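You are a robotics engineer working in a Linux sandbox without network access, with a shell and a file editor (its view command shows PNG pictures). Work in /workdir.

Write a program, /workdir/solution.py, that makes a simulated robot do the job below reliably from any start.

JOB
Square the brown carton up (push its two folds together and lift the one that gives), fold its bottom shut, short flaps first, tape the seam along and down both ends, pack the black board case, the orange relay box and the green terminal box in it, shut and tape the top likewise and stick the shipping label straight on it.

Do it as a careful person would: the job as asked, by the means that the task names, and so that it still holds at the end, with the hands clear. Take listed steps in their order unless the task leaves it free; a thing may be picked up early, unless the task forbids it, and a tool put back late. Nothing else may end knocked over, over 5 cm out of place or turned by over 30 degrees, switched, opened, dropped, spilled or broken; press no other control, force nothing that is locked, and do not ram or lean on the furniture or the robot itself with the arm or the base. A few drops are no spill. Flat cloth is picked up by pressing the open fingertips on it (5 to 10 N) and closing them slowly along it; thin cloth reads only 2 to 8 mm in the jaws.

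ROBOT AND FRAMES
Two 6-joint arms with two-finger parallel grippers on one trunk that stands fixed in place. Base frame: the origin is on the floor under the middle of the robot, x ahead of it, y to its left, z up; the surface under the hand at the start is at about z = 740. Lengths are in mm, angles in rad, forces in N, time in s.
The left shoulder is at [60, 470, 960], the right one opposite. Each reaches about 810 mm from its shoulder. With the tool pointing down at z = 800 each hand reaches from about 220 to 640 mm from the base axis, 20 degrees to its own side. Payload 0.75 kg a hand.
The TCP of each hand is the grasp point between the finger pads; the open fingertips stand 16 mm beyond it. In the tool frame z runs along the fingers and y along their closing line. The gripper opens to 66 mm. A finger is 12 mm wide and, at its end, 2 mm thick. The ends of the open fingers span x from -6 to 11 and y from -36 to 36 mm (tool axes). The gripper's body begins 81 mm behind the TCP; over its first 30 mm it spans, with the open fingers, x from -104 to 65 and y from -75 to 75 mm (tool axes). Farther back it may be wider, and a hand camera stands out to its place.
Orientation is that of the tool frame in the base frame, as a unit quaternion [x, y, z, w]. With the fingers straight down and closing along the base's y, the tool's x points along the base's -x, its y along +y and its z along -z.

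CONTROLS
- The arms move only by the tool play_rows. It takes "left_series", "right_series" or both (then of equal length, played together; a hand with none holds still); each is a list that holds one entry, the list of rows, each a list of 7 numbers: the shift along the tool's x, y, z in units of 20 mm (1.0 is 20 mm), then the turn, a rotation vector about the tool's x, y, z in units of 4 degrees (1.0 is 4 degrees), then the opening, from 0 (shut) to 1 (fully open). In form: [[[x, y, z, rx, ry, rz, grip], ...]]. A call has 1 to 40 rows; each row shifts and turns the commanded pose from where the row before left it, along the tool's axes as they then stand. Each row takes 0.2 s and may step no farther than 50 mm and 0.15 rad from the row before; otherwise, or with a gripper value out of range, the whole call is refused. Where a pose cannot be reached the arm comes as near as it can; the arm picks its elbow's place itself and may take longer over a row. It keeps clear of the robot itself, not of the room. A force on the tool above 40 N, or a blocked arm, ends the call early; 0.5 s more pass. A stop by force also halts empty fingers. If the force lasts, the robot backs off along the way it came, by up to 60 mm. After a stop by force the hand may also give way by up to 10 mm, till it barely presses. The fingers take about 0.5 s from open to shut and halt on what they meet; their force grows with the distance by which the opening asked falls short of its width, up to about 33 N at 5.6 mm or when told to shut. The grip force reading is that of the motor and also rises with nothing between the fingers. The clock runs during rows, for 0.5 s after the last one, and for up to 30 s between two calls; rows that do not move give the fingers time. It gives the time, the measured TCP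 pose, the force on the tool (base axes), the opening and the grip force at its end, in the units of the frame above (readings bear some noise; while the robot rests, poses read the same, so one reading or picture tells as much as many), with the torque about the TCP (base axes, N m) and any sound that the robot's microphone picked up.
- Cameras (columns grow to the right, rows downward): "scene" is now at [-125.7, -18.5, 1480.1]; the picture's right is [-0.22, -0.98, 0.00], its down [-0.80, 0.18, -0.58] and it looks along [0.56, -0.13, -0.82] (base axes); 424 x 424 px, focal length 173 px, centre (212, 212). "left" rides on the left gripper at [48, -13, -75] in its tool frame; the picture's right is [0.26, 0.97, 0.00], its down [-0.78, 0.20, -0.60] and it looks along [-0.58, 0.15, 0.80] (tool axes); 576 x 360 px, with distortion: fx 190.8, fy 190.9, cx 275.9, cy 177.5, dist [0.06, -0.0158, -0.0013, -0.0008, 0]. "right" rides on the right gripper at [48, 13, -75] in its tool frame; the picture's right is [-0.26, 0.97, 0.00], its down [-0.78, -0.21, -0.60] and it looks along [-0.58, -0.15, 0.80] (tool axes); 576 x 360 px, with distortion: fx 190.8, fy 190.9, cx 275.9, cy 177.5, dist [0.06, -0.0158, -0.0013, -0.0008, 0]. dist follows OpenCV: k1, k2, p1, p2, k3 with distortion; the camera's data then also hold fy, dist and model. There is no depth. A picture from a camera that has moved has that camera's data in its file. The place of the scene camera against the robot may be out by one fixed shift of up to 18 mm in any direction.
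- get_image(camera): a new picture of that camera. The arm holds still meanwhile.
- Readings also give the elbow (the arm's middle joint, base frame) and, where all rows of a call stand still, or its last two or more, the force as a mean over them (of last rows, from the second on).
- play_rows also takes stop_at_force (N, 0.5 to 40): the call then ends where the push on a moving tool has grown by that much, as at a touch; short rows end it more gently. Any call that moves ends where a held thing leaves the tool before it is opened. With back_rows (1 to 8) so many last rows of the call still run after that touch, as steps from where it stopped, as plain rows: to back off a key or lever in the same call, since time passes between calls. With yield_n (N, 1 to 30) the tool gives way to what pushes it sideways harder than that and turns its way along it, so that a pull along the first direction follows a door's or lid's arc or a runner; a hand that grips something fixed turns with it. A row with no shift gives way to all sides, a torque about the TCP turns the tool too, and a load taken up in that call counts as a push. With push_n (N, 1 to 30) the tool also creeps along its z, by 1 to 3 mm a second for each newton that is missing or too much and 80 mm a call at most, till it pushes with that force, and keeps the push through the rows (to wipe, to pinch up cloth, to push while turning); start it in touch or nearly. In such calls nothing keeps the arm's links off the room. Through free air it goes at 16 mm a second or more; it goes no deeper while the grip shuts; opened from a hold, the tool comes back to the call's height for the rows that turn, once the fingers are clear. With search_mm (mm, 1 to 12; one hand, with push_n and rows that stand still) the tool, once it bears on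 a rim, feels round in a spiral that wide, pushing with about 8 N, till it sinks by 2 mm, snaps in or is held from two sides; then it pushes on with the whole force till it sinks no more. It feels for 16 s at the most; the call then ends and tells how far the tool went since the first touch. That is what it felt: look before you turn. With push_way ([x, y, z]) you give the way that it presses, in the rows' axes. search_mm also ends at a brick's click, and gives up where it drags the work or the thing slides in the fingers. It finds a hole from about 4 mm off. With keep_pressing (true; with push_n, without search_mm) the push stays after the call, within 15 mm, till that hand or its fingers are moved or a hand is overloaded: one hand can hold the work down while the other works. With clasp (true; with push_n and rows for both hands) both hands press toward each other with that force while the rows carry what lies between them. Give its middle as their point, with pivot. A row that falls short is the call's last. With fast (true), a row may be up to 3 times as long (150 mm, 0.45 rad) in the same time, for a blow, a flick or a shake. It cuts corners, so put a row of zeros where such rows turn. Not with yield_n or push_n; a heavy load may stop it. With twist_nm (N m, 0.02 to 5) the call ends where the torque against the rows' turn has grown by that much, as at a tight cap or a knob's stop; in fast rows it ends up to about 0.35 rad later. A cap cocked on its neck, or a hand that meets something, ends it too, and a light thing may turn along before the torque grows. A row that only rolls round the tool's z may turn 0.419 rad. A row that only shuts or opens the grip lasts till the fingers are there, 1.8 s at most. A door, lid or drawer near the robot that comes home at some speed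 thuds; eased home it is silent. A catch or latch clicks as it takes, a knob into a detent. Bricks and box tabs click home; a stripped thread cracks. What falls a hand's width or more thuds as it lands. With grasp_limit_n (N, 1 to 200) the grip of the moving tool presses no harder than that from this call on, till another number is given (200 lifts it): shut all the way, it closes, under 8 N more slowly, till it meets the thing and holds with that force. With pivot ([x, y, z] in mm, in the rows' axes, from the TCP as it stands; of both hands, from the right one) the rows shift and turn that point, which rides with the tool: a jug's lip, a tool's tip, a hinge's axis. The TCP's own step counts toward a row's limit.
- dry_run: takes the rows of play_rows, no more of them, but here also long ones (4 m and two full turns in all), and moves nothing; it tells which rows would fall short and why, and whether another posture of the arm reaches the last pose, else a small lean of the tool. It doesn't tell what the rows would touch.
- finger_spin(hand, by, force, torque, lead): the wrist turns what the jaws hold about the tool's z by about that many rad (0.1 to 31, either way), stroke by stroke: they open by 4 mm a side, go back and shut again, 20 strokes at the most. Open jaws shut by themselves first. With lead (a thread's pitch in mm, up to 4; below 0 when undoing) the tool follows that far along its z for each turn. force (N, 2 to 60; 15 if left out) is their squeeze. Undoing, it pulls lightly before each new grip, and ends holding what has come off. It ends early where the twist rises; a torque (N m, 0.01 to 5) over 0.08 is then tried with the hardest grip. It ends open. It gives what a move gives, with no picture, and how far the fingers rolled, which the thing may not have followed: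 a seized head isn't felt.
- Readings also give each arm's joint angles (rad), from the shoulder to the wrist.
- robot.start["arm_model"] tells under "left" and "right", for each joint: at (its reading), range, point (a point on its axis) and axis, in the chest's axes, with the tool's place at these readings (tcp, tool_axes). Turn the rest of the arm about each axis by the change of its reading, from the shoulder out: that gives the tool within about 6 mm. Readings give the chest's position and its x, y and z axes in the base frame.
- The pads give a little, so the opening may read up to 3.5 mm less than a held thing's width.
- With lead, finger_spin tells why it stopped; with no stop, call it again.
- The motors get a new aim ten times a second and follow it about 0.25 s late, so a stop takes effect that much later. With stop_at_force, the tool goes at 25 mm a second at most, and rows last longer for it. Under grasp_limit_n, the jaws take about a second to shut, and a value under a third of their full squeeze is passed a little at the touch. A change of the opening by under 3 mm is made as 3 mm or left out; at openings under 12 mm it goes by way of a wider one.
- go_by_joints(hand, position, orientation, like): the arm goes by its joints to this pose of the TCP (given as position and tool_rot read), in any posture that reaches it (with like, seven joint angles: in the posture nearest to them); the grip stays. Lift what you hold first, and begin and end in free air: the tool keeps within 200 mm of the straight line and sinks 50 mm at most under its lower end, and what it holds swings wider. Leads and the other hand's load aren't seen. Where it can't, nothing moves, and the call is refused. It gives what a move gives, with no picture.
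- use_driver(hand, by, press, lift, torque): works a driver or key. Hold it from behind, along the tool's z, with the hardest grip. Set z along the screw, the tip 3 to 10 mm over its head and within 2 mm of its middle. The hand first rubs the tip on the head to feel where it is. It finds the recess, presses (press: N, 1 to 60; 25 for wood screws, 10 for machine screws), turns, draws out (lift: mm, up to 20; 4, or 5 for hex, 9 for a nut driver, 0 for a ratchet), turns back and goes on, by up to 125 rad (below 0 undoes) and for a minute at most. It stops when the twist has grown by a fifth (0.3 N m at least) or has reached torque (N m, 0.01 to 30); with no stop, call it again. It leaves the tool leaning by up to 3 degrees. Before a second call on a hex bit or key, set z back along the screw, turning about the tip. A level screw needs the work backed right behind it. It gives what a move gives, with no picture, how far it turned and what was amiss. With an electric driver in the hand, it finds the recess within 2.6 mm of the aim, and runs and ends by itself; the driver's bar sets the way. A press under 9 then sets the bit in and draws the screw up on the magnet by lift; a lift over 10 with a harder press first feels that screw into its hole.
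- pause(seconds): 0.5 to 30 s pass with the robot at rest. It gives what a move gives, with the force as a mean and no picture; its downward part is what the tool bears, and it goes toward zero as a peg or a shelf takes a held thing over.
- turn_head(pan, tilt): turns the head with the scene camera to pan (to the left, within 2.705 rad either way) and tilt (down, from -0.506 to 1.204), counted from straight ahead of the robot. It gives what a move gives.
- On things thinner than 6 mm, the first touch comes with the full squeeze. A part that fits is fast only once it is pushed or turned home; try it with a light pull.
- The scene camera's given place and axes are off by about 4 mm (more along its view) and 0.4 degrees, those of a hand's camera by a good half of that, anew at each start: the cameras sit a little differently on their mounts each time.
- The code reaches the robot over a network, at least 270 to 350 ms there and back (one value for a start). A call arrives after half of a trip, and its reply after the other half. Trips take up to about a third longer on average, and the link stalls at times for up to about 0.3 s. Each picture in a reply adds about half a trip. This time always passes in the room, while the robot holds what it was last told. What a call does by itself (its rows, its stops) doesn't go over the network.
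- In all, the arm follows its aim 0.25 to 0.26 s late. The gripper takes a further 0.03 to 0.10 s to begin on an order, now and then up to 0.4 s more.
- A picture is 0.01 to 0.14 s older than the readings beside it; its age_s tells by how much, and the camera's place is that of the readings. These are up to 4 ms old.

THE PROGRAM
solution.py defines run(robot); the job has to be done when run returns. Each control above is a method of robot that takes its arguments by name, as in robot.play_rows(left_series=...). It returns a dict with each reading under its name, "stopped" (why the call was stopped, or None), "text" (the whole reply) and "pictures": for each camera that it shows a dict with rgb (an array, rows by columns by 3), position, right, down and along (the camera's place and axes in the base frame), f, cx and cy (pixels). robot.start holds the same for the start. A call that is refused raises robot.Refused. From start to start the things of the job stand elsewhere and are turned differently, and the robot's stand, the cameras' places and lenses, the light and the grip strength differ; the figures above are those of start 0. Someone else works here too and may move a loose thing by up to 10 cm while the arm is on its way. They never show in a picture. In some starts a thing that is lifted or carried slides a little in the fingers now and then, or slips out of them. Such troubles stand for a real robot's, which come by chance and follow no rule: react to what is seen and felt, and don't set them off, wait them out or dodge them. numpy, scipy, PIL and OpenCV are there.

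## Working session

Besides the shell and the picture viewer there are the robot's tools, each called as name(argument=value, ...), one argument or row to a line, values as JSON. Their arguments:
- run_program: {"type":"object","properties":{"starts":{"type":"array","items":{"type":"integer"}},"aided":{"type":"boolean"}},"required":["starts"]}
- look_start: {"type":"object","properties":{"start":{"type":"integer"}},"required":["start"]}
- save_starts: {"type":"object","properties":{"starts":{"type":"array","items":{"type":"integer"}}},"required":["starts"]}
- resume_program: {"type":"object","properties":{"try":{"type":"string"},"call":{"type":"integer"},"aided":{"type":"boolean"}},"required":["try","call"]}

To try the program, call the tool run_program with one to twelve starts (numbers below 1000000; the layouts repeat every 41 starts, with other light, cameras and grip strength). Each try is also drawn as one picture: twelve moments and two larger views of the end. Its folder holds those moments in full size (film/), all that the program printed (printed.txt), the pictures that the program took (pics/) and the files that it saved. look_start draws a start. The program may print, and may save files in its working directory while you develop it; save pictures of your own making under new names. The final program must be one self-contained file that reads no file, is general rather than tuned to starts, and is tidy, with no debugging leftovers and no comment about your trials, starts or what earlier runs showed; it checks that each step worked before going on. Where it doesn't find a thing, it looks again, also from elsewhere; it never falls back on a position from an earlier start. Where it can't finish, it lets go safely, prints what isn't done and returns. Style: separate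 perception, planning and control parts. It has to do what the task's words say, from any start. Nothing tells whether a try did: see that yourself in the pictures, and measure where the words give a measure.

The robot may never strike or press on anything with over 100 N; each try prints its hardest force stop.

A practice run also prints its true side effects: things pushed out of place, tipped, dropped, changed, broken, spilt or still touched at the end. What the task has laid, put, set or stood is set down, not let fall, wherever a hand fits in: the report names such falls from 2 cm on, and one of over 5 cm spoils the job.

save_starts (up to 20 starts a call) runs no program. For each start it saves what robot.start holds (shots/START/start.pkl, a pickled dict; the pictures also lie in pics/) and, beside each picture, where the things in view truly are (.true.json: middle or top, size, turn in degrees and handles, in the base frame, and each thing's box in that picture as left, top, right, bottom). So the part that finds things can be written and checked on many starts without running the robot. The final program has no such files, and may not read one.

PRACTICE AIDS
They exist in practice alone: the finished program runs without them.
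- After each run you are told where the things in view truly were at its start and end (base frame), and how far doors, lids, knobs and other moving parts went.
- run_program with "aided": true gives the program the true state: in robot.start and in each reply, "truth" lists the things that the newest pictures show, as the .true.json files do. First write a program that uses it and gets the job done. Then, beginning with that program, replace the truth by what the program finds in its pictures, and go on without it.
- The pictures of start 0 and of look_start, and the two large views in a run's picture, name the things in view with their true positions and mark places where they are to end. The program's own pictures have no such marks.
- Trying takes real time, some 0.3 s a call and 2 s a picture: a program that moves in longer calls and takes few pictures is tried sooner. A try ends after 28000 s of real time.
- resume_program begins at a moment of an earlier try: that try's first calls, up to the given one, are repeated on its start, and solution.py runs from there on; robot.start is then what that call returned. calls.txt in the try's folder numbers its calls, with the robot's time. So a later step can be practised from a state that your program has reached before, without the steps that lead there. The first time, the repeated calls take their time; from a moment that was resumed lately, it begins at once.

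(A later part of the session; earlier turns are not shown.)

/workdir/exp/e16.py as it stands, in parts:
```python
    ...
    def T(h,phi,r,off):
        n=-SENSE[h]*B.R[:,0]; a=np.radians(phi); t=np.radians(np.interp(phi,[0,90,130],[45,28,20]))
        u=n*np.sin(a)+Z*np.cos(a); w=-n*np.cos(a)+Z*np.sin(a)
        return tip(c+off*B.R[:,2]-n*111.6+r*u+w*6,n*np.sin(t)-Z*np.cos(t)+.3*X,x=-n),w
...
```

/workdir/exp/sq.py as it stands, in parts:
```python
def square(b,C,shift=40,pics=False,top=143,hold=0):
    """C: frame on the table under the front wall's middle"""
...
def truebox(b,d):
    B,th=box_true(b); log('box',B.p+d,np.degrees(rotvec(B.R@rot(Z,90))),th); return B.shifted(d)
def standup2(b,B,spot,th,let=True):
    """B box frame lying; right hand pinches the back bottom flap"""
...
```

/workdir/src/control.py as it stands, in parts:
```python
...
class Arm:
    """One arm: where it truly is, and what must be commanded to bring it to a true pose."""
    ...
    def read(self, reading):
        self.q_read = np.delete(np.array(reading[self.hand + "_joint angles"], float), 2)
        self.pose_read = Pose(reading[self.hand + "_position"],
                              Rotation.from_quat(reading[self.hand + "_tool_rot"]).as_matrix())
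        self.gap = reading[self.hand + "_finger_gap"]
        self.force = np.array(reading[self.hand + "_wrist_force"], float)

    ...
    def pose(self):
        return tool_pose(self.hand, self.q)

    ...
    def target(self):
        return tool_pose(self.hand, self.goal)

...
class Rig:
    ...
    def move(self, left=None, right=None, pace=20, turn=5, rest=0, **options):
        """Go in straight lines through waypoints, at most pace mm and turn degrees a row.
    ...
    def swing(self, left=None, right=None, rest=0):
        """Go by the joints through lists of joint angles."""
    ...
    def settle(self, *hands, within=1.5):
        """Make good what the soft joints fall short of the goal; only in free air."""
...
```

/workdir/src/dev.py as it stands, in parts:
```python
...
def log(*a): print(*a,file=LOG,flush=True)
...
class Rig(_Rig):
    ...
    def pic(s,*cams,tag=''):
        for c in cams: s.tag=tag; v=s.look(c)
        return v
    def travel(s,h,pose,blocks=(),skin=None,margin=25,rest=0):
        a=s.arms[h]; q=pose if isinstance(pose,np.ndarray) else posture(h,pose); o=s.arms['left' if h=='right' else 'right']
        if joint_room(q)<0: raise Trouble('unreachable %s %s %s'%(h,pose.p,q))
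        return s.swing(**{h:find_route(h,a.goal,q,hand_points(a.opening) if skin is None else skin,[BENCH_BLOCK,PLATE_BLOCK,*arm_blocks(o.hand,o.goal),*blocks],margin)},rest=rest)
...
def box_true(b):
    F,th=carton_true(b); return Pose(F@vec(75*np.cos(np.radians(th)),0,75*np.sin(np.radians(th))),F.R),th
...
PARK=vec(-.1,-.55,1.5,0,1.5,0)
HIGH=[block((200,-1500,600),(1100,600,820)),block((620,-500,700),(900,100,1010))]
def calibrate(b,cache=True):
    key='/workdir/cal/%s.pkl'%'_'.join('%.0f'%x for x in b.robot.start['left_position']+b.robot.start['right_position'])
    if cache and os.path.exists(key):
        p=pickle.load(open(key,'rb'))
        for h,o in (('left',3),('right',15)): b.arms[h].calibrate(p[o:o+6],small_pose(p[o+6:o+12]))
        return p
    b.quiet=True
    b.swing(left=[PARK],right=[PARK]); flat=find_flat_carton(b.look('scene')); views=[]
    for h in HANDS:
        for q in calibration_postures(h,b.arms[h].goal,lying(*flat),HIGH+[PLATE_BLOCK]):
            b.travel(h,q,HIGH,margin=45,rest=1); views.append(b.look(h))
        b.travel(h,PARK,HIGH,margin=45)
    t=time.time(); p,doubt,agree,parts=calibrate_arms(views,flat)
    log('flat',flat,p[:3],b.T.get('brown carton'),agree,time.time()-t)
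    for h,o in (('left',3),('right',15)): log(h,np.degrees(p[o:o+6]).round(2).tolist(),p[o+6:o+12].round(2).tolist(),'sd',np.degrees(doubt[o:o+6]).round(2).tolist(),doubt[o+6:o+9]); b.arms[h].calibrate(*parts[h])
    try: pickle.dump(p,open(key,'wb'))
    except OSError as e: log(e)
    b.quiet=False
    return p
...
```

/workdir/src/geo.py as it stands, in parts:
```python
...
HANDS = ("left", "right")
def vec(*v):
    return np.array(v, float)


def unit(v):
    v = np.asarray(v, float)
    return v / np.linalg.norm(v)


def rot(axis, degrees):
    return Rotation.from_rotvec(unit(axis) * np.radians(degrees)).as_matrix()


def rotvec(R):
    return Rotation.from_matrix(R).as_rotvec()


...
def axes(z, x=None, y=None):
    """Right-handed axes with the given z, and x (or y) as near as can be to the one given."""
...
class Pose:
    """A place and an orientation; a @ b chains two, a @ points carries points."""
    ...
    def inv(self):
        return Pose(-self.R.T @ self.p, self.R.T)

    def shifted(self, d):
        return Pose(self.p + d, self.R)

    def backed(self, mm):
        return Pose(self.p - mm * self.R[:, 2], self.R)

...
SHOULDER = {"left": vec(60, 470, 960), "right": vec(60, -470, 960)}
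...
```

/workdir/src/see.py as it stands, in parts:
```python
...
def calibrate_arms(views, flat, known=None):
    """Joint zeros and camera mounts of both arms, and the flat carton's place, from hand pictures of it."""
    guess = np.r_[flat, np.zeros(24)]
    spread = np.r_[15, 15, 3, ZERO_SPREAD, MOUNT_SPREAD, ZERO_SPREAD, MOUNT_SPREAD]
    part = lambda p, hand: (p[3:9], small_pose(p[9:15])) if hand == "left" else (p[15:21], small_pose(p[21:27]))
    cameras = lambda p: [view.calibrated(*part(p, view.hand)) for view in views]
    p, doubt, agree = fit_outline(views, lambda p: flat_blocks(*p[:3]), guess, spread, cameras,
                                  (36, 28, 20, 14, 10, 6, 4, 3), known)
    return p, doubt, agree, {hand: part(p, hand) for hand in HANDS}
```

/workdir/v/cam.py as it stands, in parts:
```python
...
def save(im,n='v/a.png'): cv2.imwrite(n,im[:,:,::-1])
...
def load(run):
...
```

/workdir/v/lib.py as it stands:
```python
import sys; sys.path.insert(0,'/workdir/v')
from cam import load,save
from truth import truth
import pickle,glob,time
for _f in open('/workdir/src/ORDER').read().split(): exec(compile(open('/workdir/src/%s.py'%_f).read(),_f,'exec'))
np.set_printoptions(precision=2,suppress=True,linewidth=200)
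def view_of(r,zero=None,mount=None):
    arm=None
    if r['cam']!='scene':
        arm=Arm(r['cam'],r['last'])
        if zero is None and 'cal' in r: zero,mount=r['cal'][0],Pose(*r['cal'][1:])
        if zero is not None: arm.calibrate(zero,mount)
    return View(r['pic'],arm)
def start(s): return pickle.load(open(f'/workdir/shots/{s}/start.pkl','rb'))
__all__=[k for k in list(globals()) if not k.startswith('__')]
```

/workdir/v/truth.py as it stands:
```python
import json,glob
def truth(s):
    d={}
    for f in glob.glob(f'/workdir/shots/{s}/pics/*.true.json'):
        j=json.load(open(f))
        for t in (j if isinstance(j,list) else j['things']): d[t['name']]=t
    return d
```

View /workdir/v/a.png

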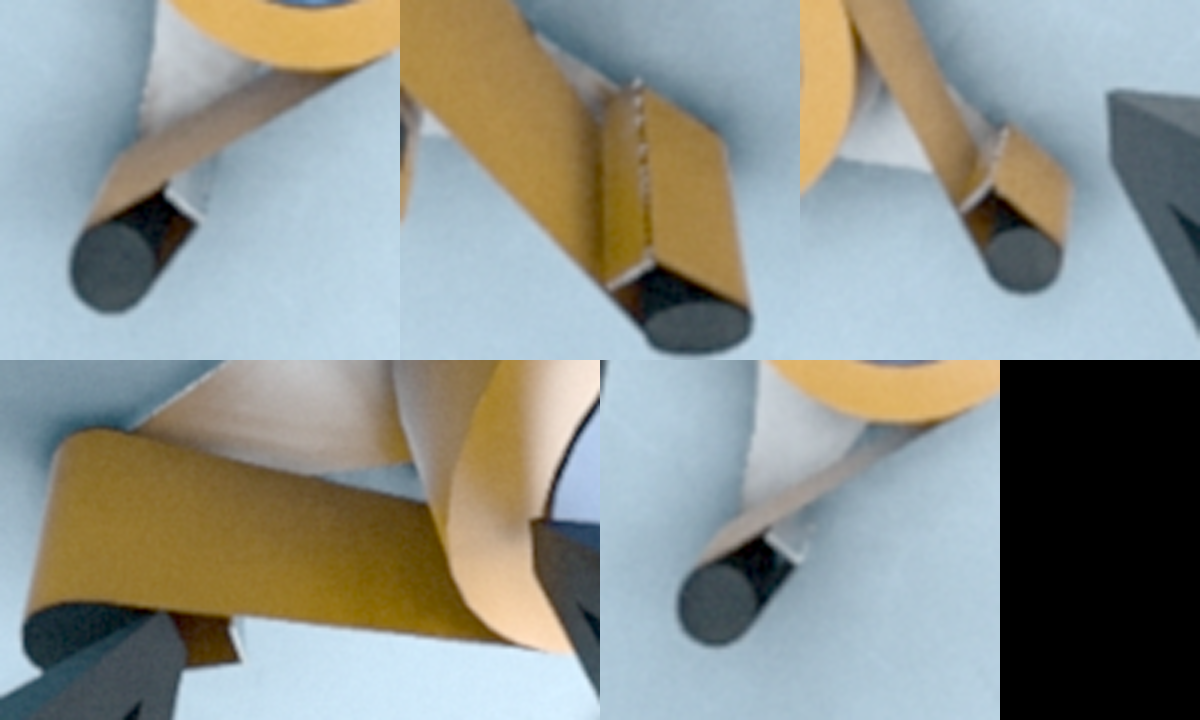

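```bash
cd /workdir && cat > src/carton.py <<'E'
# ---------------------------------------------------------------- the carton
BENCH = 740.0                                  # height of the bench top
LENGTH, WIDTH, HEIGHT, BOARD, FLAP = 220.0, 150.0, 96.0, 3.2, 76.0
SUNK = 3.6                                     # a short flap's crease lies that much below a long flap's
FRONT, RIGHT, BACK, LEFT = range(4)
WALL_AXES = np.column_stack([-X, Z, Y])


class Carton:
    """The carton. Its pose lies in its middle: x to the right wall, y to the back wall, z to the upper flaps.

    angle is that of the front left corner. A flap's angle is 0 when open and 90 when shut."""

    def __init__(self, pose, angle=90.0, upper=(0, 0, 0, 0), lower=(0, 0, 0, 0)):
        self.pose, self.angle = pose, angle
        self.upper, self.lower = np.array(upper, float), np.array(lower, float)

    def at(self, pose):
        return Carton(pose, self.angle, self.upper, self.lower)

    def wall(self, side):
        """The middle of a wall: x along its creases, y to its upper flap, z inward."""
        middle = WIDTH / 2 * rot(Z, self.angle)[:, 0] if side in (FRONT, BACK) else LENGTH / 2 * X
        heading = 180 * (side // 2) + self.angle * (side % 2)
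        return self.pose @ Pose(middle if side in (RIGHT, BACK) else -middle, rot(Z, heading) @ WALL_AXES) @ Pose(-BOARD / 2 * Z)

    def flap(self, side, fold, end=1):
        """The middle of the crease of an upper flap (end 1) or a lower one (-1), with the wall's axes folded along."""
        return self.wall(side) @ Pose(end * (HEIGHT / 2 - SUNK * (side % 2)) * Y, rot(X, end * fold))

    def blocks(self):
        """The twelve panels: wall, upper flap and lower flap of each side."""
        blocks = []
        for side, span in enumerate((LENGTH, WIDTH) * 2):
            blocks.append((self.wall(side), vec(span / 2, HEIGHT / 2 - SUNK * (side % 2), BOARD / 2)))
            for end, folds in ((1, self.upper), (-1, self.lower)):
                blocks.append((self.flap(side, folds[side], end) @ Pose(end * FLAP / 2 * Y), vec(span / 2 - 3, FLAP / 2, BOARD / 2)))
        return blocks


def lying(x, y, yaw, angle=2.0):
    """The carton on its front wall, whose middle is at x, y; its bottom flaps are the upper ones."""
    return Carton(Pose((x, y, BENCH + BOARD), rot(Z, yaw) @ rot(X, 90)) @ Pose(WIDTH / 2 * rot(Z, angle)[:, 0]), angle)
E
sed -i 's/lambda p: flat_blocks(\*p\[:3\])/lambda p: lying(*p[:3]).blocks()/' src/see.py
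sed -i 's/calibration_postures(h,b.arms\[h\].goal,lying(\*flat)/calibration_postures(h,b.arms[h].goal,Pose((*flat[:2],743.2),rot(Z,flat[2]))/' src/dev.py
cat >> src/dev.py <<'E'
def carton_blocks(F,th=90): return Carton(F@Pose((75*np.cos(np.radians(th)),0,75*np.sin(np.radians(th))),rot(X,90)),th).blocks()
def true_carton(b,d,flipped=False,show=True):
    B,th=box_true(b); g=lambda e,ss:[b.T.get('brown carton %s %s flap'%(s,e),{}).get('now',0) for s in ss]
    K=B.shifted(d)@Pose(R=rot(X,90))
    if flipped: ss=('back','right','front','left'); c=Carton(K@Pose(R=rot(X,180)),180-th,g('top',ss),g('bottom',ss))
    else: ss=('front','right','back','left'); c=Carton(K,th,g('bottom',ss),g('top',ss))
    if show: log('carton',c.pose.p,np.degrees(rotvec(c.pose.R)),'%.1f'%c.angle,c.upper,c.lower)
    return c
def level(c,z):
    return c.at(Pose((*c.pose.p[:2],z),axes(Z,x=c.pose.R[:,0])))
E
cat >> exp/sq.py <<'E'
def touch(c,side,fold,r,s,R,M=1.):
    """shut fingertips on the outside of a flap"""
    F=c.flap(side,fold); n=F.R[:,2]; k=R.T@n
    corner=vec(2+6*np.tanh(4*k[0]),2*np.tanh(4*k[1]),16)
    m=M*(0.52 if side%2==0 else 0.35)*np.clip(fold/12,0,1)
    return Pose(F@vec(s,r,-1.6)-R@corner,R),n*m/r*1000
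def pinch(c,side,s,lean,depth=17):
    F=c.flap(side,c.upper[side]); z=F.R@vec(-np.sin(np.radians(lean)),-np.cos(np.radians(lean)),0)
    return Pose(F@vec(s,76-depth,0)-16*z,axes(z,x=-Z))
def short_flap(b,c,h,side,s,down=5):
    o='left' if h=='right' else 'right'; n=c.wall(side).R[:,2]; c=Carton(c.pose,90,c.upper)
    R=lambda t:axes(n*np.sin(np.radians(t))-Z*np.cos(np.radians(t)),x=-n)
    P=lambda f,r,t,M=1:touch(c,side,f,r,s,R(t),M)
    b.move(**{h:0}); b.travel(h,P(-22,62,45)[0],c.blocks()+HIGH); b.settle(h)
    for grp in (((0,62,45),(12,62,45),(30,62,45)),((45,60,45),(60,56,44)),((75,52,43),(90,48,42)),((100,46,42),(112,45,42)),((95,48,42,.2),(80,52,42,0),(55,62,42,0))):
        w=[P(*g) for g in grp]; b.move(**{h:w,o:[-f*vec(1,1,0)-down*Z for _,f in w]},pace=8)
    b.move(**{h:b.arms[h].target.backed(60)})
E
cat > exp/e17.py <<'E'
exec(open('/workdir/exp/sq.py').read())
def run(robot):
    b=Rig(robot); p=calibrate(b); b.swing(left=[PARK],right=[PARK])
    d=np.r_[p[:2]-b.T['brown carton']['centre'][:2],0]; s17=p[0]>400
    square(b,Pose((*p[:2],740),rot(Z,p[2])),pics=True,top=143 if s17 else 135,hold=0 if s17 else 3)
    B=truebox(b,d); standup2(b,B,(375,-140,-90),85,False)
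    b.move(right=b.right.target.shifted(5*Z))
    c=level(true_carton(b,d),864); c=c.at(c.pose.shifted(c.pose.R[:,0]*9))
    short_flap(b,c,'left',LEFT,50); b.pic('scene')
    c=level(true_carton(b,d),864)
    P=pinch(c,FRONT,35,50); log(P.p,P.R[:,2])
    b.move(left=30); b.travel('left',P.backed(40),c.blocks()+HIGH); b.settle('left'); b.move(left=P,pace=8); b.settle('left'); b.move(left=0,rest=2)
    b.move(right=(30,np.zeros(3)),rest=1); b.move(right=b.right.target.backed(50))
    c=level(true_carton(b,d),864)
    short_flap(b,c,'right',RIGHT,50); b.pic('scene','right')
    true_carton(b,d)
E
./mk exp/e17.py 022_start17 33; python3 - <<'E'
import sys; sys.path.insert(0,'/workdir/v')
from lib import *
c=Carton(Pose((375,-140,864),rot(Z,-90)))
for s in range(4): F=c.flap(s,0); print(s,F.p,F.R[:,0],F.R[:,2])
E
```

```text
20:33:12
0 [ 298.4 -140.   912. ] [-0.  1.  0.] [1. 0. 0.]
1 [ 375.  -251.6  908.4] [-1.  0.  0.] [0. 1. 0.]
2 [ 451.6 -140.   912. ] [ 0. -1.  0.] [-1. -0.  0.]
3 [375.  -28.4 908.4] [1. 0. 0.] [ 0. -1.  0.]
```

```bash
cd /workdir && sed -i 's/target.shifted(5\*Z))/target.shifted(6*Z))/' exp/e17.py && ./mk exp/e17.py 022_start17 33
```

```text
20:33:25
```

resume_program(
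  try="022_start17",
  call=33,
  aided=true,
)

```text
start 17: the program ran to its end; ended at 146 s after 30 calls; force stops 1, the hardest at 40 N; side effects: sp carton front bottom is still touched; picture: runs/027_start17/film.png
truly, at the start (base frame, mm): brown carton middle [425.0, -135.0, 742.0], turned -90.0 degrees; black board case middle [479.0, 236.0, 753.0], turned 173.0 degrees; brown carton inside top [383.0, -135.0, 818.0], turned -90.0 degrees; orange relay box middle [367.0, 69.0, 757.0], turned 174.0 degrees; green terminal box middle [341.0, 196.0, 755.0], turned 75.0 degrees; shipping label middle [535.0, 110.0, 815.0], turned -90.0 degrees; brown carton back bottom flap middle [339.0, -285.0, 751.0], turned to 0.0 degrees (shut 90.0, open 0.0); brown carton front bottom flap middle [339.0, -135.0, 742.0], turned to 0.0 degrees (shut 90.0, open 0.0); brown carton back wall middle [425.0, -285.0, 751.0], turned to 178.0 degrees (shut 90.0, open 0.0); brown carton left bottom flap middle [343.0, -100.0, 748.0], turned to 0.0 degrees (shut 90.0, open 0.0); brown carton left wall middle [425.0, -100.0, 748.0], turned to 2.0 degrees (shut 90.0, open 0.0); brown carton back top flap middle [511.0, -285.0, 751.0], turned to 0.0 degrees (shut 90.0, open 0.0); brown carton front top flap middle [511.0, -135.0, 742.0], turned to 0.0 degrees (shut 90.0, open 0.0); brown carton left top flap middle [507.0, -100.0, 748.0], turned to 0.0 degrees (shut 90.0, open 0.0); label feeder middle [561.0, 110.0, 777.0], turned -90.0 degrees; blue tape gun middle [449.0, -533.0, 769.0], turned 5.0 degrees
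truly, at the end (base frame, mm): brown carton middle [308.0, -155.0, 865.0], turned -90.0 degrees; black board case middle [479.0, 236.0, 753.0], turned 173.0 degrees; brown carton inside top [385.0, -155.0, 906.0], turned -90.0 degrees; orange relay box middle [367.0, 69.0, 757.0], turned 174.0 degrees; green terminal box middle [341.0, 196.0, 755.0], turned 75.0 degrees; shipping label middle [535.0, 110.0, 815.0], turned -90.0 degrees; brown carton front bottom flap middle [308.0, -155.0, 951.0], turned to 0.0 degrees (shut 90.0, open 0.0); brown carton right bottom flap middle [385.0, -241.0, 938.0], turned to 39.4 degrees (shut 90.0, open 0.0); brown carton left bottom flap middle [385.0, -66.0, 938.0], turned to 38.6 degrees (shut 90.0, open 0.0); brown carton left wall middle [385.0, -42.0, 864.0], turned to 90.6 degrees (shut 90.0, open 0.0); brown carton right wall middle [385.0, -266.0, 864.0], turned to 90.6 degrees (shut 90.0, open 0.0); brown carton back bottom flap middle [462.0, -153.0, 950.0], turned to -0.5 degrees (shut 90.0, open 0.0); brown carton back wall middle [461.0, -153.0, 864.0], turned to 89.4 degrees (shut 90.0, open 0.0); brown carton front top flap middle [308.0, -155.0, 778.0], turned to 1.5 degrees (shut 90.0, open 0.0); brown carton left top flap middle [384.0, -42.0, 782.0], turned to 0.0 degrees (shut 90.0, open 0.0); brown carton back top flap middle [461.0, -153.0, 778.0], turned to 0.7 degrees (shut 90.0, open 0.0)
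truly, parts that move: brown carton back bottom flap turns from 90 (shut) to 0 (open) degrees: 0 at the start, -1.4 to 0.5 on the way, -0.5 at the end; brown carton front bottom flap turns from 90 (shut) to 0 (open) degrees: 0 at the start, -2.8 to 1.2 on the way, 0 at the end; brown carton back wall turns from 90 (shut) to 0 (open) degrees: 178 at the start, 85.5 to 178 on the way, 89.4 at the end; brown carton left bottom flap turns from 90 (shut) to 0 (open) degrees: 0 at the start, 0 to 71.6 on the way, 38.6 at the end; brown carton left wall turns from 90 (shut) to 0 (open) degrees: 2 at the start, 2 to 94.5 on the way, 90.6 at the end; brown carton back top flap turns from 90 (shut) to 0 (open) degrees: 0 at the start, 0 to 2.2 on the way, 0.7 at the end; brown carton front top flap turns from 90 (shut) to 0 (open) degrees: 0 at the start, -0.6 to 1.5 on the way, 1.5 at the end; brown carton left top flap turns from 90 (shut) to 0 (open) degrees: 0 at the start, 0 to 0 on the way, 0 at the end
```

```bash
cd /workdir && ./lg 34 | cut -c1-200
```

```text
20:35:00
runs/027_start17
#34 R(452 -185 990) e(0 -1 3)1 F(2 2 -7) g2.4  Lw=81.7 Rw=81.7 |carton (302 -135 867) y-91 t90 
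carton [ 376.2 -143.7  867.5] [  1.3   0.5 -90.6] 81.7 [ 0.1 -0.   0.1  0. ] [ 0.2 -0.   0.5  0. ]
#35 L(423 177 906) e(-1 -1 4)1 F(3 -2 -2)  Lw=81.7 Rw=81.7 |carton (303 -135 867) y-91 t89 
#36 L(430 -3 974) e(1 -0 1)1 F(-10 9 -1)  Lw=81.7 Rw=81.7 |carton (304 -135 867) y-91 t89 
#37 L(433 -56 972) e(4 2 -0)1 F(-12 18 1) R(451 -186 991) e(-0 -2 4)1 F(4 -3 -2) g2.4  LB=25 Lw=85.7 Rw=85.7 |carton (301 -152 865) y-90 t89 
#38 L(435 -81 959) e(8 2 5)1 F(-12 18 6) R(455 -191 990) e(4 -7 3)1 F(4 -4 -2) g2.7  LB=47 Lw=85.1 Rw=85.1 |carton (302 -153 867) y-92 t90 
#39 L(433 -87 943) e(6 -3 16)3 F(-1 2 18) R(455 -192 990) e(4 -8 3)2 F(0 -1 -4) g2.7  FB=-3 LB=69 Lw=86.4 Rw=86.4 |carton (302 -154 866) y-93 t90 
#40 L(432 -84 939) e(4 -4 28)4 F(6 -8 14) R(454 -191 990) e(3 -7 3)1 F(1 1 -4) g2.4  FB=-2 LB=72 Lw=86.6 Rw=86.6 |carton (302 -155 867) y-93 t90 
#41 L(432 -83 964) e(5 1 3)1 F(2 -1 -6) R(456 -190 990) e(4 -6 3)2 F(4 -0 -2) g2.4  LB=47 Lw=87.1 Rw=87.1 |carton (305 -158 865) y-91 t89 
#42 L(433 -47 1007) e(-0 -2 2)1 F(16 -16 2)  LB=39 Lw=87.2 Rw=87.2 |carton (303 -156 865) y-91 t89 
#43 pic scene 
carton [ 378.  -158.3  865.8] [  0.   -0.9 -91.1] 87.2 [-1.5 -0.   0.2 38.7] [ 0.8 -0.   1.2  0. ]
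[ 300.7 -105.8  981.3] [ 0.  -0.8 -0.6]
#44 L(432 -45 1009) e(-1 -0 5)1 F(-4 4 -5) g29.9  LB=39 Lw=87.2 Rw=87.2 
#45 L(302 -77 1008) e(2 -2 1)0 F(8 -13 -0) g29.9  LB=39 Lw=87.2 Rw=87.2 
#46 L(299 -75 1009) e(-1 1 2)0 F(9 -13 -0) g29.9  LB=39 Lw=87.2 Rw=87.2 
#47 L(300 -75 1005) e(-0 -0 -2)0 F(-7 10 -2) g29.9  LB=39 Lw=87.2 Rw=87.2 
#48 L(301 -75 1007) e(1 0 0)0 F(2 -2 -5) g29.9  LB=39 Lw=87.2 Rw=87.2 
#49 L(302 -106 981) e(1 -0 -0)0 F(-6 11 0) g29.9  LB=39 Lw=87.2 Rw=87.2 
#50 L(302 -106 981) e(1 -1 -0)0 F(-1 4 1) g2.4  LB=39 Lw=87.5 Rw=87.5 |carton (304 -157 865) y-91 t89 
#51 R(452 -186 994) e(1 -2 7)1 F(-1 -0 -4) g30.3  LB=39 Lw=87.5 Rw=87.5 |carton (304 -157 865) y-90 t89 
#52 R(452 -225 1023) e(0 -1 5)1 F(3 2 -5) g30.3  LB=39 Lw=87.5 Rw=87.5 |carton (305 -157 865) y-90 t89 
carton [ 380.  -158.1  866.6] [  0.5  -1.4 -90.6] 87.5 [ 0.7 -0.   0.5 38.7] [ 0.6 -0.   1.2  0. ]
#53 R(452 -225 1023) e(0 -2 5)1 F(2 1 -5)  LB=39 Lw=87.5 Rw=87.5 
#54 R(329 -309 976) e(1 -1 2)1 F(8 1 -1)  LB=39 Lw=87.5 Rw=87.5 
#55 R(328 -308 974) e(-0 0 0)1 F(-6 1 -1)  LB=39 Lw=87.5 Rw=87.5 
#56 L(301 -108 979) e(0 -2 -2)0 F(-5 11 4) g2.4 R(329 -253 972) e(-0 -1 -0)0 F(-6 -7 2)  LB=39 Lw=94.5 RB=27 Rw=94.5 |carton (305 -158 864) y-90 t89 
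#57 L(303 -108 979) e(2 -2 -2)0 F(-3 7 6) g2.4 R(332 -230 954) e(3 -2 0)1 F(-4 -9 7)  LB=39 Lw=93.6 RB=56 Rw=93.6 |carton (307 -157 864) y-89 t90 
#58 L(307 -106 980) e(6 -1 -2)1 F(2 -1 5) g2.4 R(340 -227 947) e(11 -1 20)4 F(-7 -12 37)  BT=2 LB=39 Lw=91.0 RB=65 Rw=91.0 |carton (309 -156 864) y-89 t90 
#59 L(307 -106 980) e(6 -1 -2)1 F(-1 3 -0) g2.4 R(342 -228 947) e(13 4 37)4 F(1 0 1)  LB=39 Lw=90.2 RB=64 Rw=90.2 |carton (309 -156 864) y-90 t90 stopped in row 3 (right hand): the force on the tool p
#60 L(305 -106 979) e(-2 0 -1)1 F(-2 2 -3) g2.4 R(331 -225 963) e(2 1 3)0 F(2 -0 -6)  LB=39 Lw=92.4 RB=51 Rw=92.4 |carton (305 -156 864) y-91 t90 
#61 R(327 -264 1008) e(0 3 3)0 F(2 1 -6)  LB=39 Lw=91.0 RB=39 Rw=91.0 |carton (307 -155 864) y-90 t90 
#62 pic scene 
#63 pic right 
carton [ 383.1 -151.2  865. ] [ -0.   0. -90.] 90.7 [ 0.  39.4 -0.5 38.6] [ 1.5 -0.   0.7  0. ]
```

```bash
cd /workdir && python3 - <<'E'
import sys; sys.path.insert(0,'/workdir/v')
from cam import *
rec=load('006')
ims=[(255*(rec[i]['pic']['rgb']/255)**.5).astype(np.uint8) for i in (6,7,8,9,10,11)]
save(np.vstack([np.hstack(ims[:2]),np.hstack(ims[2:4]),np.hstack(ims[4:])]))
print(rec[6].keys(), rec[6].get('last',{}).keys())
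E
```

```text
dict_keys(['n', 'cam', 'tag', 'pic', 'truth', 'last']) dict_keys(['stopped', 'time_s', 'left_position', 'left_tool_rot', 'left_wrist_force', 'left_ft_torque', 'left_finger_gap', 'left_finger_force', 'left_joint angles', 'left_elbow', 'right_position', 'right_tool_rot', 'right_wrist_force', 'right_ft_torque', 'right_finger_gap', 'right_finger_force', 'right_joint angles', 'right_elbow', "left joints allow a turn about the tool's z of", 'chest position', 'chest axes', 'head pan, tilt'])
```

View /workdir/v/a.png

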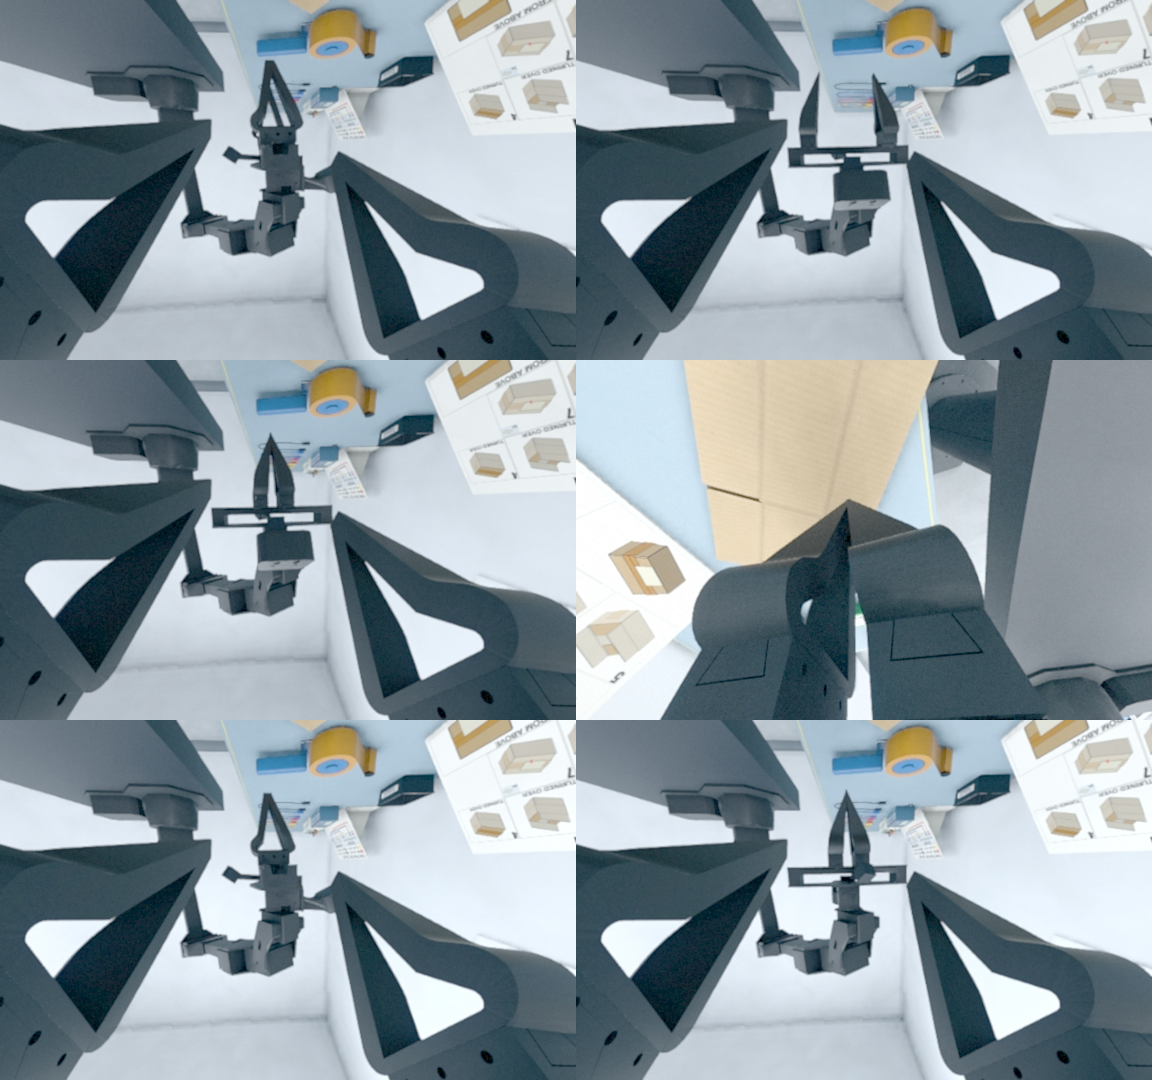

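```bash
cd /workdir && cp exp/e17.py exp/e18.py && python3 - <<'E'
s=open('/workdir/exp/e18.py').read()
s=s.replace("b.pic('scene','right')\n    true_carton(b,d)","""
    c=level(true_carton(b,d),864); side=RIGHT; h='right'; n=c.wall(side).R[:,2]
    R=lambda t:axes(n*np.sin(np.radians(t))-Z*np.cos(np.radians(t)),x=-n)
    P=lambda f,r,t,M=1:touch(c,side,f,r,0,R(t),M)
    b.move(right=P(25,62,45,0)); b.settle(h)
    for g in ((45,60,45),(55,58,45),(65,55,45),(75,52,45),(85,50,45),(95,48,45),(105,46,45),(115,45,45),(100,46,45,.6),(85,50,45,.3),(70,55,45,0),(50,60,45,0)):
        w=P(*g); b.move(right=w,left=-w[1]*vec(1,1,0)-5*Z,pace=8)
        if g[0] in (75,115): b.pic('left')
    b.pic('right')""")
open('/workdir/exp/e18.py','w').write(s)
E
./mk exp/e18.py 027_start17 61
```

```text
20:36:08
```

resume_program(
  try="027_start17",
  call=61,
  aided=true,
)

```text
start 17: the program ran to its end; ended at 171 s after 17 calls; force stops 1, the hardest at 40 N; side effects: sp carton front bottom is still touched; picture: runs/028_start17/film.png
truly, at the start (base frame, mm): brown carton middle [425.0, -135.0, 742.0], turned -90.0 degrees; black board case middle [479.0, 236.0, 753.0], turned 173.0 degrees; brown carton inside top [383.0, -135.0, 818.0], turned -90.0 degrees; orange relay box middle [367.0, 69.0, 757.0], turned 174.0 degrees; green terminal box middle [341.0, 196.0, 755.0], turned 75.0 degrees; shipping label middle [535.0, 110.0, 815.0], turned -90.0 degrees; brown carton back bottom flap middle [339.0, -285.0, 751.0], turned to 0.0 degrees (shut 90.0, open 0.0); brown carton front bottom flap middle [339.0, -135.0, 742.0], turned to 0.0 degrees (shut 90.0, open 0.0); brown carton back wall middle [425.0, -285.0, 751.0], turned to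 178.0 degrees (shut 90.0, open 0.0); brown carton left bottom flap middle [343.0, -100.0, 748.0], turned to 0.0 degrees (shut 90.0, open 0.0); brown carton left wall middle [425.0, -100.0, 748.0], turned to 2.0 degrees (shut 90.0, open 0.0); brown carton back top flap middle [511.0, -285.0, 751.0], turned to 0.0 degrees (shut 90.0, open 0.0); brown carton front top flap middle [511.0, -135.0, 742.0], turned to 0.0 degrees (shut 90.0, open 0.0); brown carton left top flap middle [507.0, -100.0, 748.0], turned to 0.0 degrees (shut 90.0, open 0.0); label feeder middle [561.0, 110.0, 777.0], turned -90.0 degrees; blue tape gun middle [449.0, -533.0, 769.0], turned 5.0 degrees
truly, at the end (base frame, mm): brown carton middle [310.0, -154.0, 866.0], turned -90.0 degrees; black board case middle [479.0, 236.0, 753.0], turned 173.0 degrees; brown carton inside top [387.0, -153.0, 907.0], turned -90.0 degrees; orange relay box middle [367.0, 69.0, 757.0], turned 174.0 degrees; green terminal box middle [341.0, 196.0, 755.0], turned 75.0 degrees; shipping label middle [535.0, 110.0, 815.0], turned -90.0 degrees; brown carton right bottom flap middle [390.0, -234.0, 926.0], turned to 64.7 degrees (shut 90.0, open 0.0); brown carton front bottom flap middle [311.0, -154.0, 953.0], turned to -0.3 degrees (shut 90.0, open 0.0); brown carton left bottom flap middle [386.0, -69.0, 940.0], turned to 38.6 degrees (shut 90.0, open 0.0); brown carton back bottom flap middle [465.0, -160.0, 951.0], turned to -0.5 degrees (shut 90.0, open 0.0); brown carton right wall middle [388.0, -268.0, 865.0], turned to 87.3 degrees (shut 90.0, open 0.0); brown carton back wall middle [464.0, -160.0, 864.0], turned to 92.7 degrees (shut 90.0, open 0.0); brown carton left wall middle [386.0, -45.0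, 866.0], turned to 87.3 degrees (shut 90.0, open 0.0); brown carton front top flap middle [310.0, -153.0, 780.0], turned to 1.0 degrees (shut 90.0, open 0.0); blue tape gun middle [449.0, -533.0, 769.0], turned 5.0 degrees; label feeder middle [561.0, 110.0, 777.0], turned -90.0 degrees
truly, parts that move: brown carton back bottom flap turns from 90 (shut) to 0 (open) degrees: 0 at the start, -1.4 to 0.5 on the way, -0.5 at the end; brown carton front bottom flap turns from 90 (shut) to 0 (open) degrees: 0 at the start, -2.8 to 1.2 on the way, -0.3 at the end; brown carton back wall turns from 90 (shut) to 0 (open) degrees: 178 at the start, 85.5 to 178 on the way, 92.7 at the end; brown carton left bottom flap turns from 90 (shut) to 0 (open) degrees: 0 at the start, 0 to 71.6 on the way, 38.6 at the end; brown carton left wall turns from 90 (shut) to 0 (open) degrees: 2 at the start, 2 to 94.5 on the way, 87.3 at the end; brown carton back top flap turns from 90 (shut) to 0 (open) degrees: 0 at the start, 0 to 2.2 on the way, 1 at the end; brown carton front top flap turns from 90 (shut) to 0 (open) degrees: 0 at the start, -0.6 to 1.5 on the way, 1 at the end; brown carton left top flap turns from 90 (shut) to 0 (open) degrees: 0 at the start, 0 to 0 on the way, 0 at the end
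```

```bash
cd /workdir && ./lg 61 | cut -c1-200; python3 v/show.py last 2 1 -3 -2 -1
```

```text
20:38:24
runs/028_start17
#61 R(327 -264 1008) e(0 3 3)0 F(2 1 -6)  LB=39 Lw=91.0 RB=39 Rw=91.0 |carton (307 -155 864) y-90 t90 
carton [ 382.1 -150.8  864. ] [ -0.   0. -90.] 91.0 [ 0.  39.4 -0.5 38.6] [ 1.5 -0.   1.5  0. ]
#62 R(381 -248 977) e(-1 3 3)0 F(-7 -0 -0)  LB=39 Lw=90.4 RB=39 Rw=90.4 |carton (308 -155 865) y-90 t90 
#63 R(383 -251 974) e(1 0 -0)0 F(1 -0 4)  LB=39 Lw=90.4 RB=39 Rw=90.4 
#64 L(306 -106 982) e(-1 -0 2)0 F(-0 1 -2) g2.4 R(379 -228 960) e(-3 3 -4)1 F(-7 -4 2)  LB=39 Lw=91.3 RB=51 Rw=91.3 |carton (307 -156 866) y-89 t91 
#65 L(307 -106 982) e(-0 0 2)0 F(1 -2 -2) g2.4 R(381 -222 955) e(-1 2 -3)0 F(0 -2 4)  LB=39 Lw=92.1 RB=58 Rw=92.1 |carton (309 -155 866) y-89 t91 
#66 L(306 -106 982) e(-1 0 2)1 F(-0 1 -1) g2.4 R(380 -218 947) e(-1 2 -3)1 F(2 -1 7)  LB=39 Lw=92.2 RB=69 Rw=92.2 |carton (308 -155 866) y-89 t91 
#67 L(307 -106 981) e(0 1 2)0 F(2 -3 -1) g2.4 R(379 -214 938) e(-2 4 -2)1 F(1 0 7)  LB=39 Lw=92.2 RB=79 Rw=92.2 |carton (309 -155 865) y-89 t90 
#68 pic left 
#69 L(307 -106 981) e(0 1 2)0 F(1 -2 -2) g2.4 R(380 -215 928) e(-2 4 -3)1 F(1 2 7)  LB=39 Lw=91.3 RB=89 Rw=91.3 |carton (309 -155 865) y-90 t90 
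#70 L(308 -105 981) e(1 1 2)0 F(-0 -1 -2) g2.4 R(382 -220 920) e(0 0 -3)0 F(-0 1 6)  LB=39 Lw=90.8 RB=99 Rw=90.8 |carton (309 -154 865) y-90 t90 
#71 L(308 -105 981) e(1 1 2)0 F(-3 3 -3) g2.4 R(383 -225 911) e(1 -2 -4)0 F(1 1 6)  LB=39 Lw=90.8 RB=110 Rw=90.8 |carton (309 -153 865) y-90 t90 
#72 L(309 -104 981) e(2 2 1)0 F(0 -2 -2) g2.4 R(383 -229 904) e(2 -3 -4)0 F(0 2 6)  LB=39 Lw=87.1 RB=119 Rw=87.1 |carton (310 -153 865) y-90 t90 
#73 pic left 
#74 L(309 -105 982) e(2 1 2)0 F(2 -4 0) g2.4 R(383 -224 917) e(2 -1 -2)0 F(1 1 -4)  LB=39 Lw=87.4 RB=103 Rw=87.4 |carton (310 -154 866) y-90 t91 
#75 L(309 -105 981) e(2 2 2)0 F(-0 2 -3) g2.4 R(383 -220 930) e(2 -1 -1)0 F(2 1 -5)  LB=39 Lw=87.4 RB=88 Rw=87.4 |carton (310 -154 866) y-90 t90 
#76 L(309 -105 981) e(2 2 2)0 F(-1 1 -2) g2.4 R(384 -217 946) e(3 -0 0)0 F(2 -0 -7)  LB=39 Lw=87.4 RB=72 Rw=87.4 |carton (310 -154 866) y-90 t91 
#77 L(309 -105 981) e(2 2 2)0 F(0 1 -2) g2.4 R(382 -225 962) e(1 1 -1)0 F(2 3 -6)  LB=39 Lw=87.3 RB=65 Rw=87.3 
#78 pic right 
last 9
```

```bash
cd /workdir && cat >> exp/sq.py <<'E'
def long_flaps(b,c,sides,steps):
    def P(h,f,r,t,M=1):
        side=sides[h]; n=c.wall(side).R[:,2]; u=c.pose.R[:,0]; u=u*np.sign(u@(c.pose.p-SHOULDER[h]))
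        z=n*np.tan(np.radians(t))+u*np.tan(np.radians(35))-Z
        return touch(c,side,f,r,0,axes(z,y=np.cross(z,-u)),M)
    for h in HANDS: b.move(**{h:0}); b.travel(h,P(h,-20,62,30)[0],c.blocks()+HIGH); b.settle(h)
    for grp in steps: b.move(**{h:[P(h,*g) for g in grp] for h in HANDS},pace=8)
E
cp exp/e18.py exp/e19.py && cat >> exp/e19.py <<'E'
    b.move(left=(30,np.zeros(3)),rest=1); b.move(left=b.left.target.backed(50),right=b.right.target.backed(80))
    c=level(true_carton(b,d),864)
    long_flaps(b,c,dict(left=FRONT,right=BACK),[[g] for g in ((0,62,30),(10,62,30),(20,62,30),(30,62,28),(45,60,25),(60,58,20),(75,55,15),(90,52,10),(94,52,10))])
    b.pic('scene','left','right'); true_carton(b,d)
E
./mk exp/e19.py 028_start17 78
```

```text
20:38:50
```

resume_program(
  try="028_start17",
  call=78,
  aided=true,
)

```text
start 17: the program ran to its end; ended at 215 s after 22 calls; force stops 3, the hardest at 42 N; side effects: sp carton back bottom is still touched; sp carton front bottom is still touched; picture: runs/029_start17/film.png
truly, at the start (base frame, mm): brown carton middle [425.0, -135.0, 742.0], turned -90.0 degrees; black board case middle [479.0, 236.0, 753.0], turned 173.0 degrees; brown carton inside top [383.0, -135.0, 818.0], turned -90.0 degrees; orange relay box middle [367.0, 69.0, 757.0], turned 174.0 degrees; green terminal box middle [341.0, 196.0, 755.0], turned 75.0 degrees; shipping label middle [535.0, 110.0, 815.0], turned -90.0 degrees; brown carton back bottom flap middle [339.0, -285.0, 751.0], turned to 0.0 degrees (shut 90.0, open 0.0); brown carton front bottom flap middle [339.0, -135.0, 742.0], turned to 0.0 degrees (shut 90.0, open 0.0); brown carton back wall middle [425.0, -285.0, 751.0], turned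 to 178.0 degrees (shut 90.0, open 0.0); brown carton left bottom flap middle [343.0, -100.0, 748.0], turned to 0.0 degrees (shut 90.0, open 0.0); brown carton left wall middle [425.0, -100.0, 748.0], turned to 2.0 degrees (shut 90.0, open 0.0); brown carton back top flap middle [511.0, -285.0, 751.0], turned to 0.0 degrees (shut 90.0, open 0.0); brown carton front top flap middle [511.0, -135.0, 742.0], turned to 0.0 degrees (shut 90.0, open 0.0); brown carton left top flap middle [507.0, -100.0, 748.0], turned to 0.0 degrees (shut 90.0, open 0.0); label feeder middle [561.0, 110.0, 777.0], turned -90.0 degrees; blue tape gun middle [449.0, -533.0, 769.0], turned 5.0 degrees
truly, at the end (base frame, mm): brown carton middle [289.0, -176.0, 864.0], turned -92.0 degrees; black board case middle [479.0, 236.0, 753.0], turned 173.0 degrees; orange relay box middle [367.0, 69.0, 757.0], turned 174.0 degrees; green terminal box middle [341.0, 196.0, 755.0], turned 75.0 degrees; shipping label middle [535.0, 110.0, 815.0], turned -90.0 degrees; brown carton front bottom flap middle [290.0, -176.0, 950.0], turned to 2.4 degrees (shut 90.0, open 0.0); brown carton back bottom flap middle [439.0, -184.0, 950.0], turned to 4.0 degrees (shut 90.0, open 0.0); brown carton back wall middle [442.0, -184.0, 864.0], turned to 91.1 degrees (shut 90.0, open 0.0); brown carton left bottom flap middle [368.0, -92.0, 938.0], turned to 38.8 degrees (shut 90.0, open 0.0); brown carton front top flap middle [290.0, -176.0, 778.0], turned to 2.8 degrees (shut 90.0, open 0.0); brown carton left wall middle [370.0, -68.0, 864.0], turned to 88.9 degrees (shut 90.0, open 0.0); brown carton left top flap middle [370.0, -68.0, 782.0], turned to 0.0 degrees (shut 90.0, open 0.0); carton leaflet middle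 [774.0, -210.0, 873.0], turned -90.0 degrees; label feeder middle [561.0, 110.0, 777.0], turned -90.0 degrees; blue tape gun middle [449.0, -533.0, 769.0], turned 5.0 degrees
truly, parts that move: brown carton back bottom flap turns from 90 (shut) to 0 (open) degrees: 0 at the start, -0.5 to 4 on the way, 4 at the end; brown carton front bottom flap turns from 90 (shut) to 0 (open) degrees: 0 at the start, -0.6 to 3.6 on the way, 2.4 at the end; brown carton back wall turns from 90 (shut) to 0 (open) degrees: 178 at the start, 87.8 to 178 on the way, 91.1 at the end; brown carton left bottom flap turns from 90 (shut) to 0 (open) degrees: 0 at the start, 0 to 38.8 on the way, 38.8 at the end; brown carton left wall turns from 90 (shut) to 0 (open) degrees: 2 at the start, 2 to 90.4 on the way, 88.9 at the end; brown carton back top flap turns from 90 (shut) to 0 (open) degrees: 0 at the start, 0 to 0 on the way, 0 at the end; brown carton front top flap turns from 90 (shut) to 0 (open) degrees: 0 at the start, -0.3 to 5.6 on the way, 2.8 at the end; brown carton left top flap turns from 90 (shut) to 0 (open) degrees: 0 at the start, 0 to 0 on the way, 0 at the end
```

```bash
cd /workdir && ./lg 79 | cut -c1-200; python3 v/show.py last 2 1 -4 -3 -2 -1
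```

```text
20:40:40
runs/029_start17
#79 L(309 -105 984) e(2 1 4)0 F(-2 1 -4) g30.3  LB=39 Lw=87.2 RB=65 Rw=87.2 |carton (309 -153 864) y-90 t90 
#80 L(308 -68 1024) e(2 0 12)2 F(8 -12 -1) g30.3 R(384 -282 1019) e(1 1 1)0 F(2 1 -5)  LB=39 Lw=87.2 RB=65 Rw=87.2 
carton [ 384.1 -153.   864. ] [ -0.    0.  -89.4] 87.2 [-0.3 64.7 -0.5 38.6] [ 1. -0.  1.  0.]
#81 L(307 -67 1024) e(1 1 13)2 F(8 -13 1)  LB=39 Lw=87.2 RB=65 Rw=87.2 
#82 L(278 -145 995) e(3 1 12)1 F(-4 14 -1)  LB=39 Lw=87.2 RB=65 Rw=87.2 
#83 L(276 -145 980) e(1 0 -2)0 F(-2 10 -1)  LB=39 Lw=87.2 RB=65 Rw=87.2 
#84 L(275 -145 984) e(0 1 2)0 F(1 -6 -3)  LB=39 Lw=87.2 RB=65 Rw=87.2 
#85 L(272 -148 984) e(-3 -2 2)1 F(0 2 2)  LB=39 Lw=87.2 RB=65 Rw=87.2 
#86 R(384 -282 1022) e(2 1 3)1 F(4 -0 -3)  LB=39 Lw=87.2 RB=65 Rw=87.2 
#87 R(495 -161 981) e(2 -0 -1)0 F(-17 -5 -3)  LB=39 Lw=87.2 RB=65 Rw=87.2 
#88 R(493 -160 983) e(0 0 1)0 F(22 8 1)  LB=39 Lw=87.2 RB=65 Rw=87.2 
#89 L(294 -149 987) e(-2 -2 -1)1 F(-2 5 1) R(473 -159 988) e(0 -1 0)1 F(19 6 0)  LB=39 Lw=87.0 RB=65 Rw=87.0 |carton (308 -154 864) y-90 t90 
#90 L(295 -152 986) e(-11 -4 -1)1 F(-12 15 -1) R(465 -161 989) e(3 -3 1)1 F(24 6 2)  BB=4 FB=3 LB=39 Lw=89.0 RB=65 Rw=89.0 |carton (306 -157 864) y-91 t90 
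#91 L(292 -159 987) e(-24 -11 2)2 F(-18 19 3) R(461 -166 988) e(9 -8 3)2 F(19 2 2)  BB=4 FB=3 LB=39 Lw=89.3 RB=65 Rw=89.3 |carton (302 -163 864) y-90 t90 
#92 L(289 -163 988) e(-38 -15 7)3 F(-19 19 7) R(456 -173 990) e(15 -15 9)3 F(29 2 9)  BB=3 FB=4 FT=6 LB=39 Lw=89.9 RB=65 Rw=89.9 |carton (297 -168 864) y-92 t90 
#93 L(284 -170 988) e(-56 -23 17)5 F(4 -10 2) R(454 -179 992) e(25 -21 22)5 F(-8 -3 -2)  BB=3 FB=4 FT=3 LB=39 Lw=90.4 RB=65 Rw=90.4 |carton (295 -176 864) y-92 t89 stopped in row 5 (left hand): the ar
#94 L(277 -176 972) e(-73 -28 13)6 F(4 -12 3) R(451 -181 991) e(33 -23 32)8 F(-1 -1 -0)  BB=3 FB=3 FT=2 LB=39 Lw=89.8 RB=65 Rw=89.8 |carton (291 -175 864) y-92 t90 stopped in row 12 (left hand): the a
#95 L(271 -181 963) e(-85 -34 18)7 F(6 -16 3) R(451 -184 991) e(38 -26 47)9 F(-5 -2 -2)  BB=4 FB=2 LB=39 Lw=88.9 RB=65 Rw=88.9 |carton (292 -175 864) y-92 t90 stopped in row 11 (right hand): the force
#96 L(269 -180 945) e(-89 -33 14)7 F(6 -16 2) R(455 -186 990) e(44 -27 59)10 F(-2 0 0)  BB=4 FB=2 LB=39 Lw=88.9 RB=65 Rw=88.9 |carton (294 -176 864) y-92 t90 stopped in row 9 (right hand): the force o
#97 L(262 -181 936) e(-96 -34 9)8 F(-3 6 -2) R(457 -187 979) e(46 -28 51)11 F(-2 -1 0)  BB=4 FB=2 FT=3 LB=39 Lw=88.9 RB=65 Rw=88.9 |carton (289 -176 864) y-92 t90 stopped in row 11 (right hand): the f
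#98 pic scene 
#99 pic left 
#100 pic right 
carton [ 364.  -177.6  864. ] [ -0.    0.  -92.3] 88.9 [ 2.4 64.7  4.  38.8] [ 2.8 -0.   1.   0. ]
last 12
```

```bash
cd /workdir/v && cat > t8.py <<'E'
from lib import *
def calls(run):
    f=open(glob.glob('/workdir/runs/%s*/calls.pkl'%run)[0],'rb'); o=[]
    try:
        while 1: o.append(pickle.load(f))
    except EOFError: return o
C=calls('027'); s=C[0][2]
p=pickle.load(open('/workdir/cal/%s.pkl'%'_'.join('%.0f'%x for x in s['left_position']+s['right_position']),'rb'))
d=np.r_[p[:2]-(425,-135),0]; print(d)
for n,h,fl,sg in ((38,'left','back',1),(39,'left','back',1),(40,'left','back',1),(57,'right','front',-1),(58,'right','front',-1),(59,'right','front',-1)):
    r=C[n][2]; a=Arm(h,r); o=3 if h=='left' else 15; a.calibrate(p[o:o+6],Pose())
    T={t['name']:t for t in r['truth']}; t=T['brown carton %s bottom flap'%fl]
    ax=vec(*t['axis']); ax*=np.sign(ax[1])*sg; up=unit(vec(*t['centre'])-t['pivot'])
    corner=vec(*t['pivot'])+d+76*up+107*ax
    print(n,a.pose.inv()@corner,a.pose.R.T@ax,t['pivot'],t['centre'],r[h+'_ft_torque'],a.force)
E
python3 t8.py
```

```text
[-1.46  2.92  0.  ]
38 [ -1.44  21.89 -38.58] [ 0.73 -0.11 -0.68] [455.0, -170.0, 915.0] [456.0, -169.0, 953.0] [-0.21, -0.34, 0.27] [-12.   18.2   6.5]
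39 [ -6.27  25.22 -54.79] [ 0.73 -0.11 -0.68] [454.0, -170.0, 914.0] [456.0, -169.0, 953.0] [0.04, -0.23, 0.11] [-0.8  1.9 17.6]
40 [-12.4   26.9  -55.14] [ 0.73 -0.11 -0.68] [455.0, -170.0, 915.0] [456.0, -169.0, 953.0] [0.13, -0.14, 0.02] [ 5.7 -8.5 14.1]
57 [ -0.24  25.58 -46.66] [ 0.71 -0.07 -0.7 ] [307.0, -157.0, 912.0] [306.0, -157.0, 950.0] [-0.12, 0.26, 0.39] [-4.2 -9.   7. ]
58 [ -3.04  27.17 -55.06] [ 0.71 -0.12 -0.7 ] [309.0, -156.0, 912.0] [309.0, -156.0, 950.0] [-0.61, 0.82, 0.34] [ -6.6 -11.6  36.7]
59 [ -3.51  29.05 -54.07] [ 0.71 -0.12 -0.7 ] [309.0, -156.0, 912.0] [309.0, -156.0, 950.0] [-0.07, -0.15, -0.12] [0.8 0.5 0.9]
```

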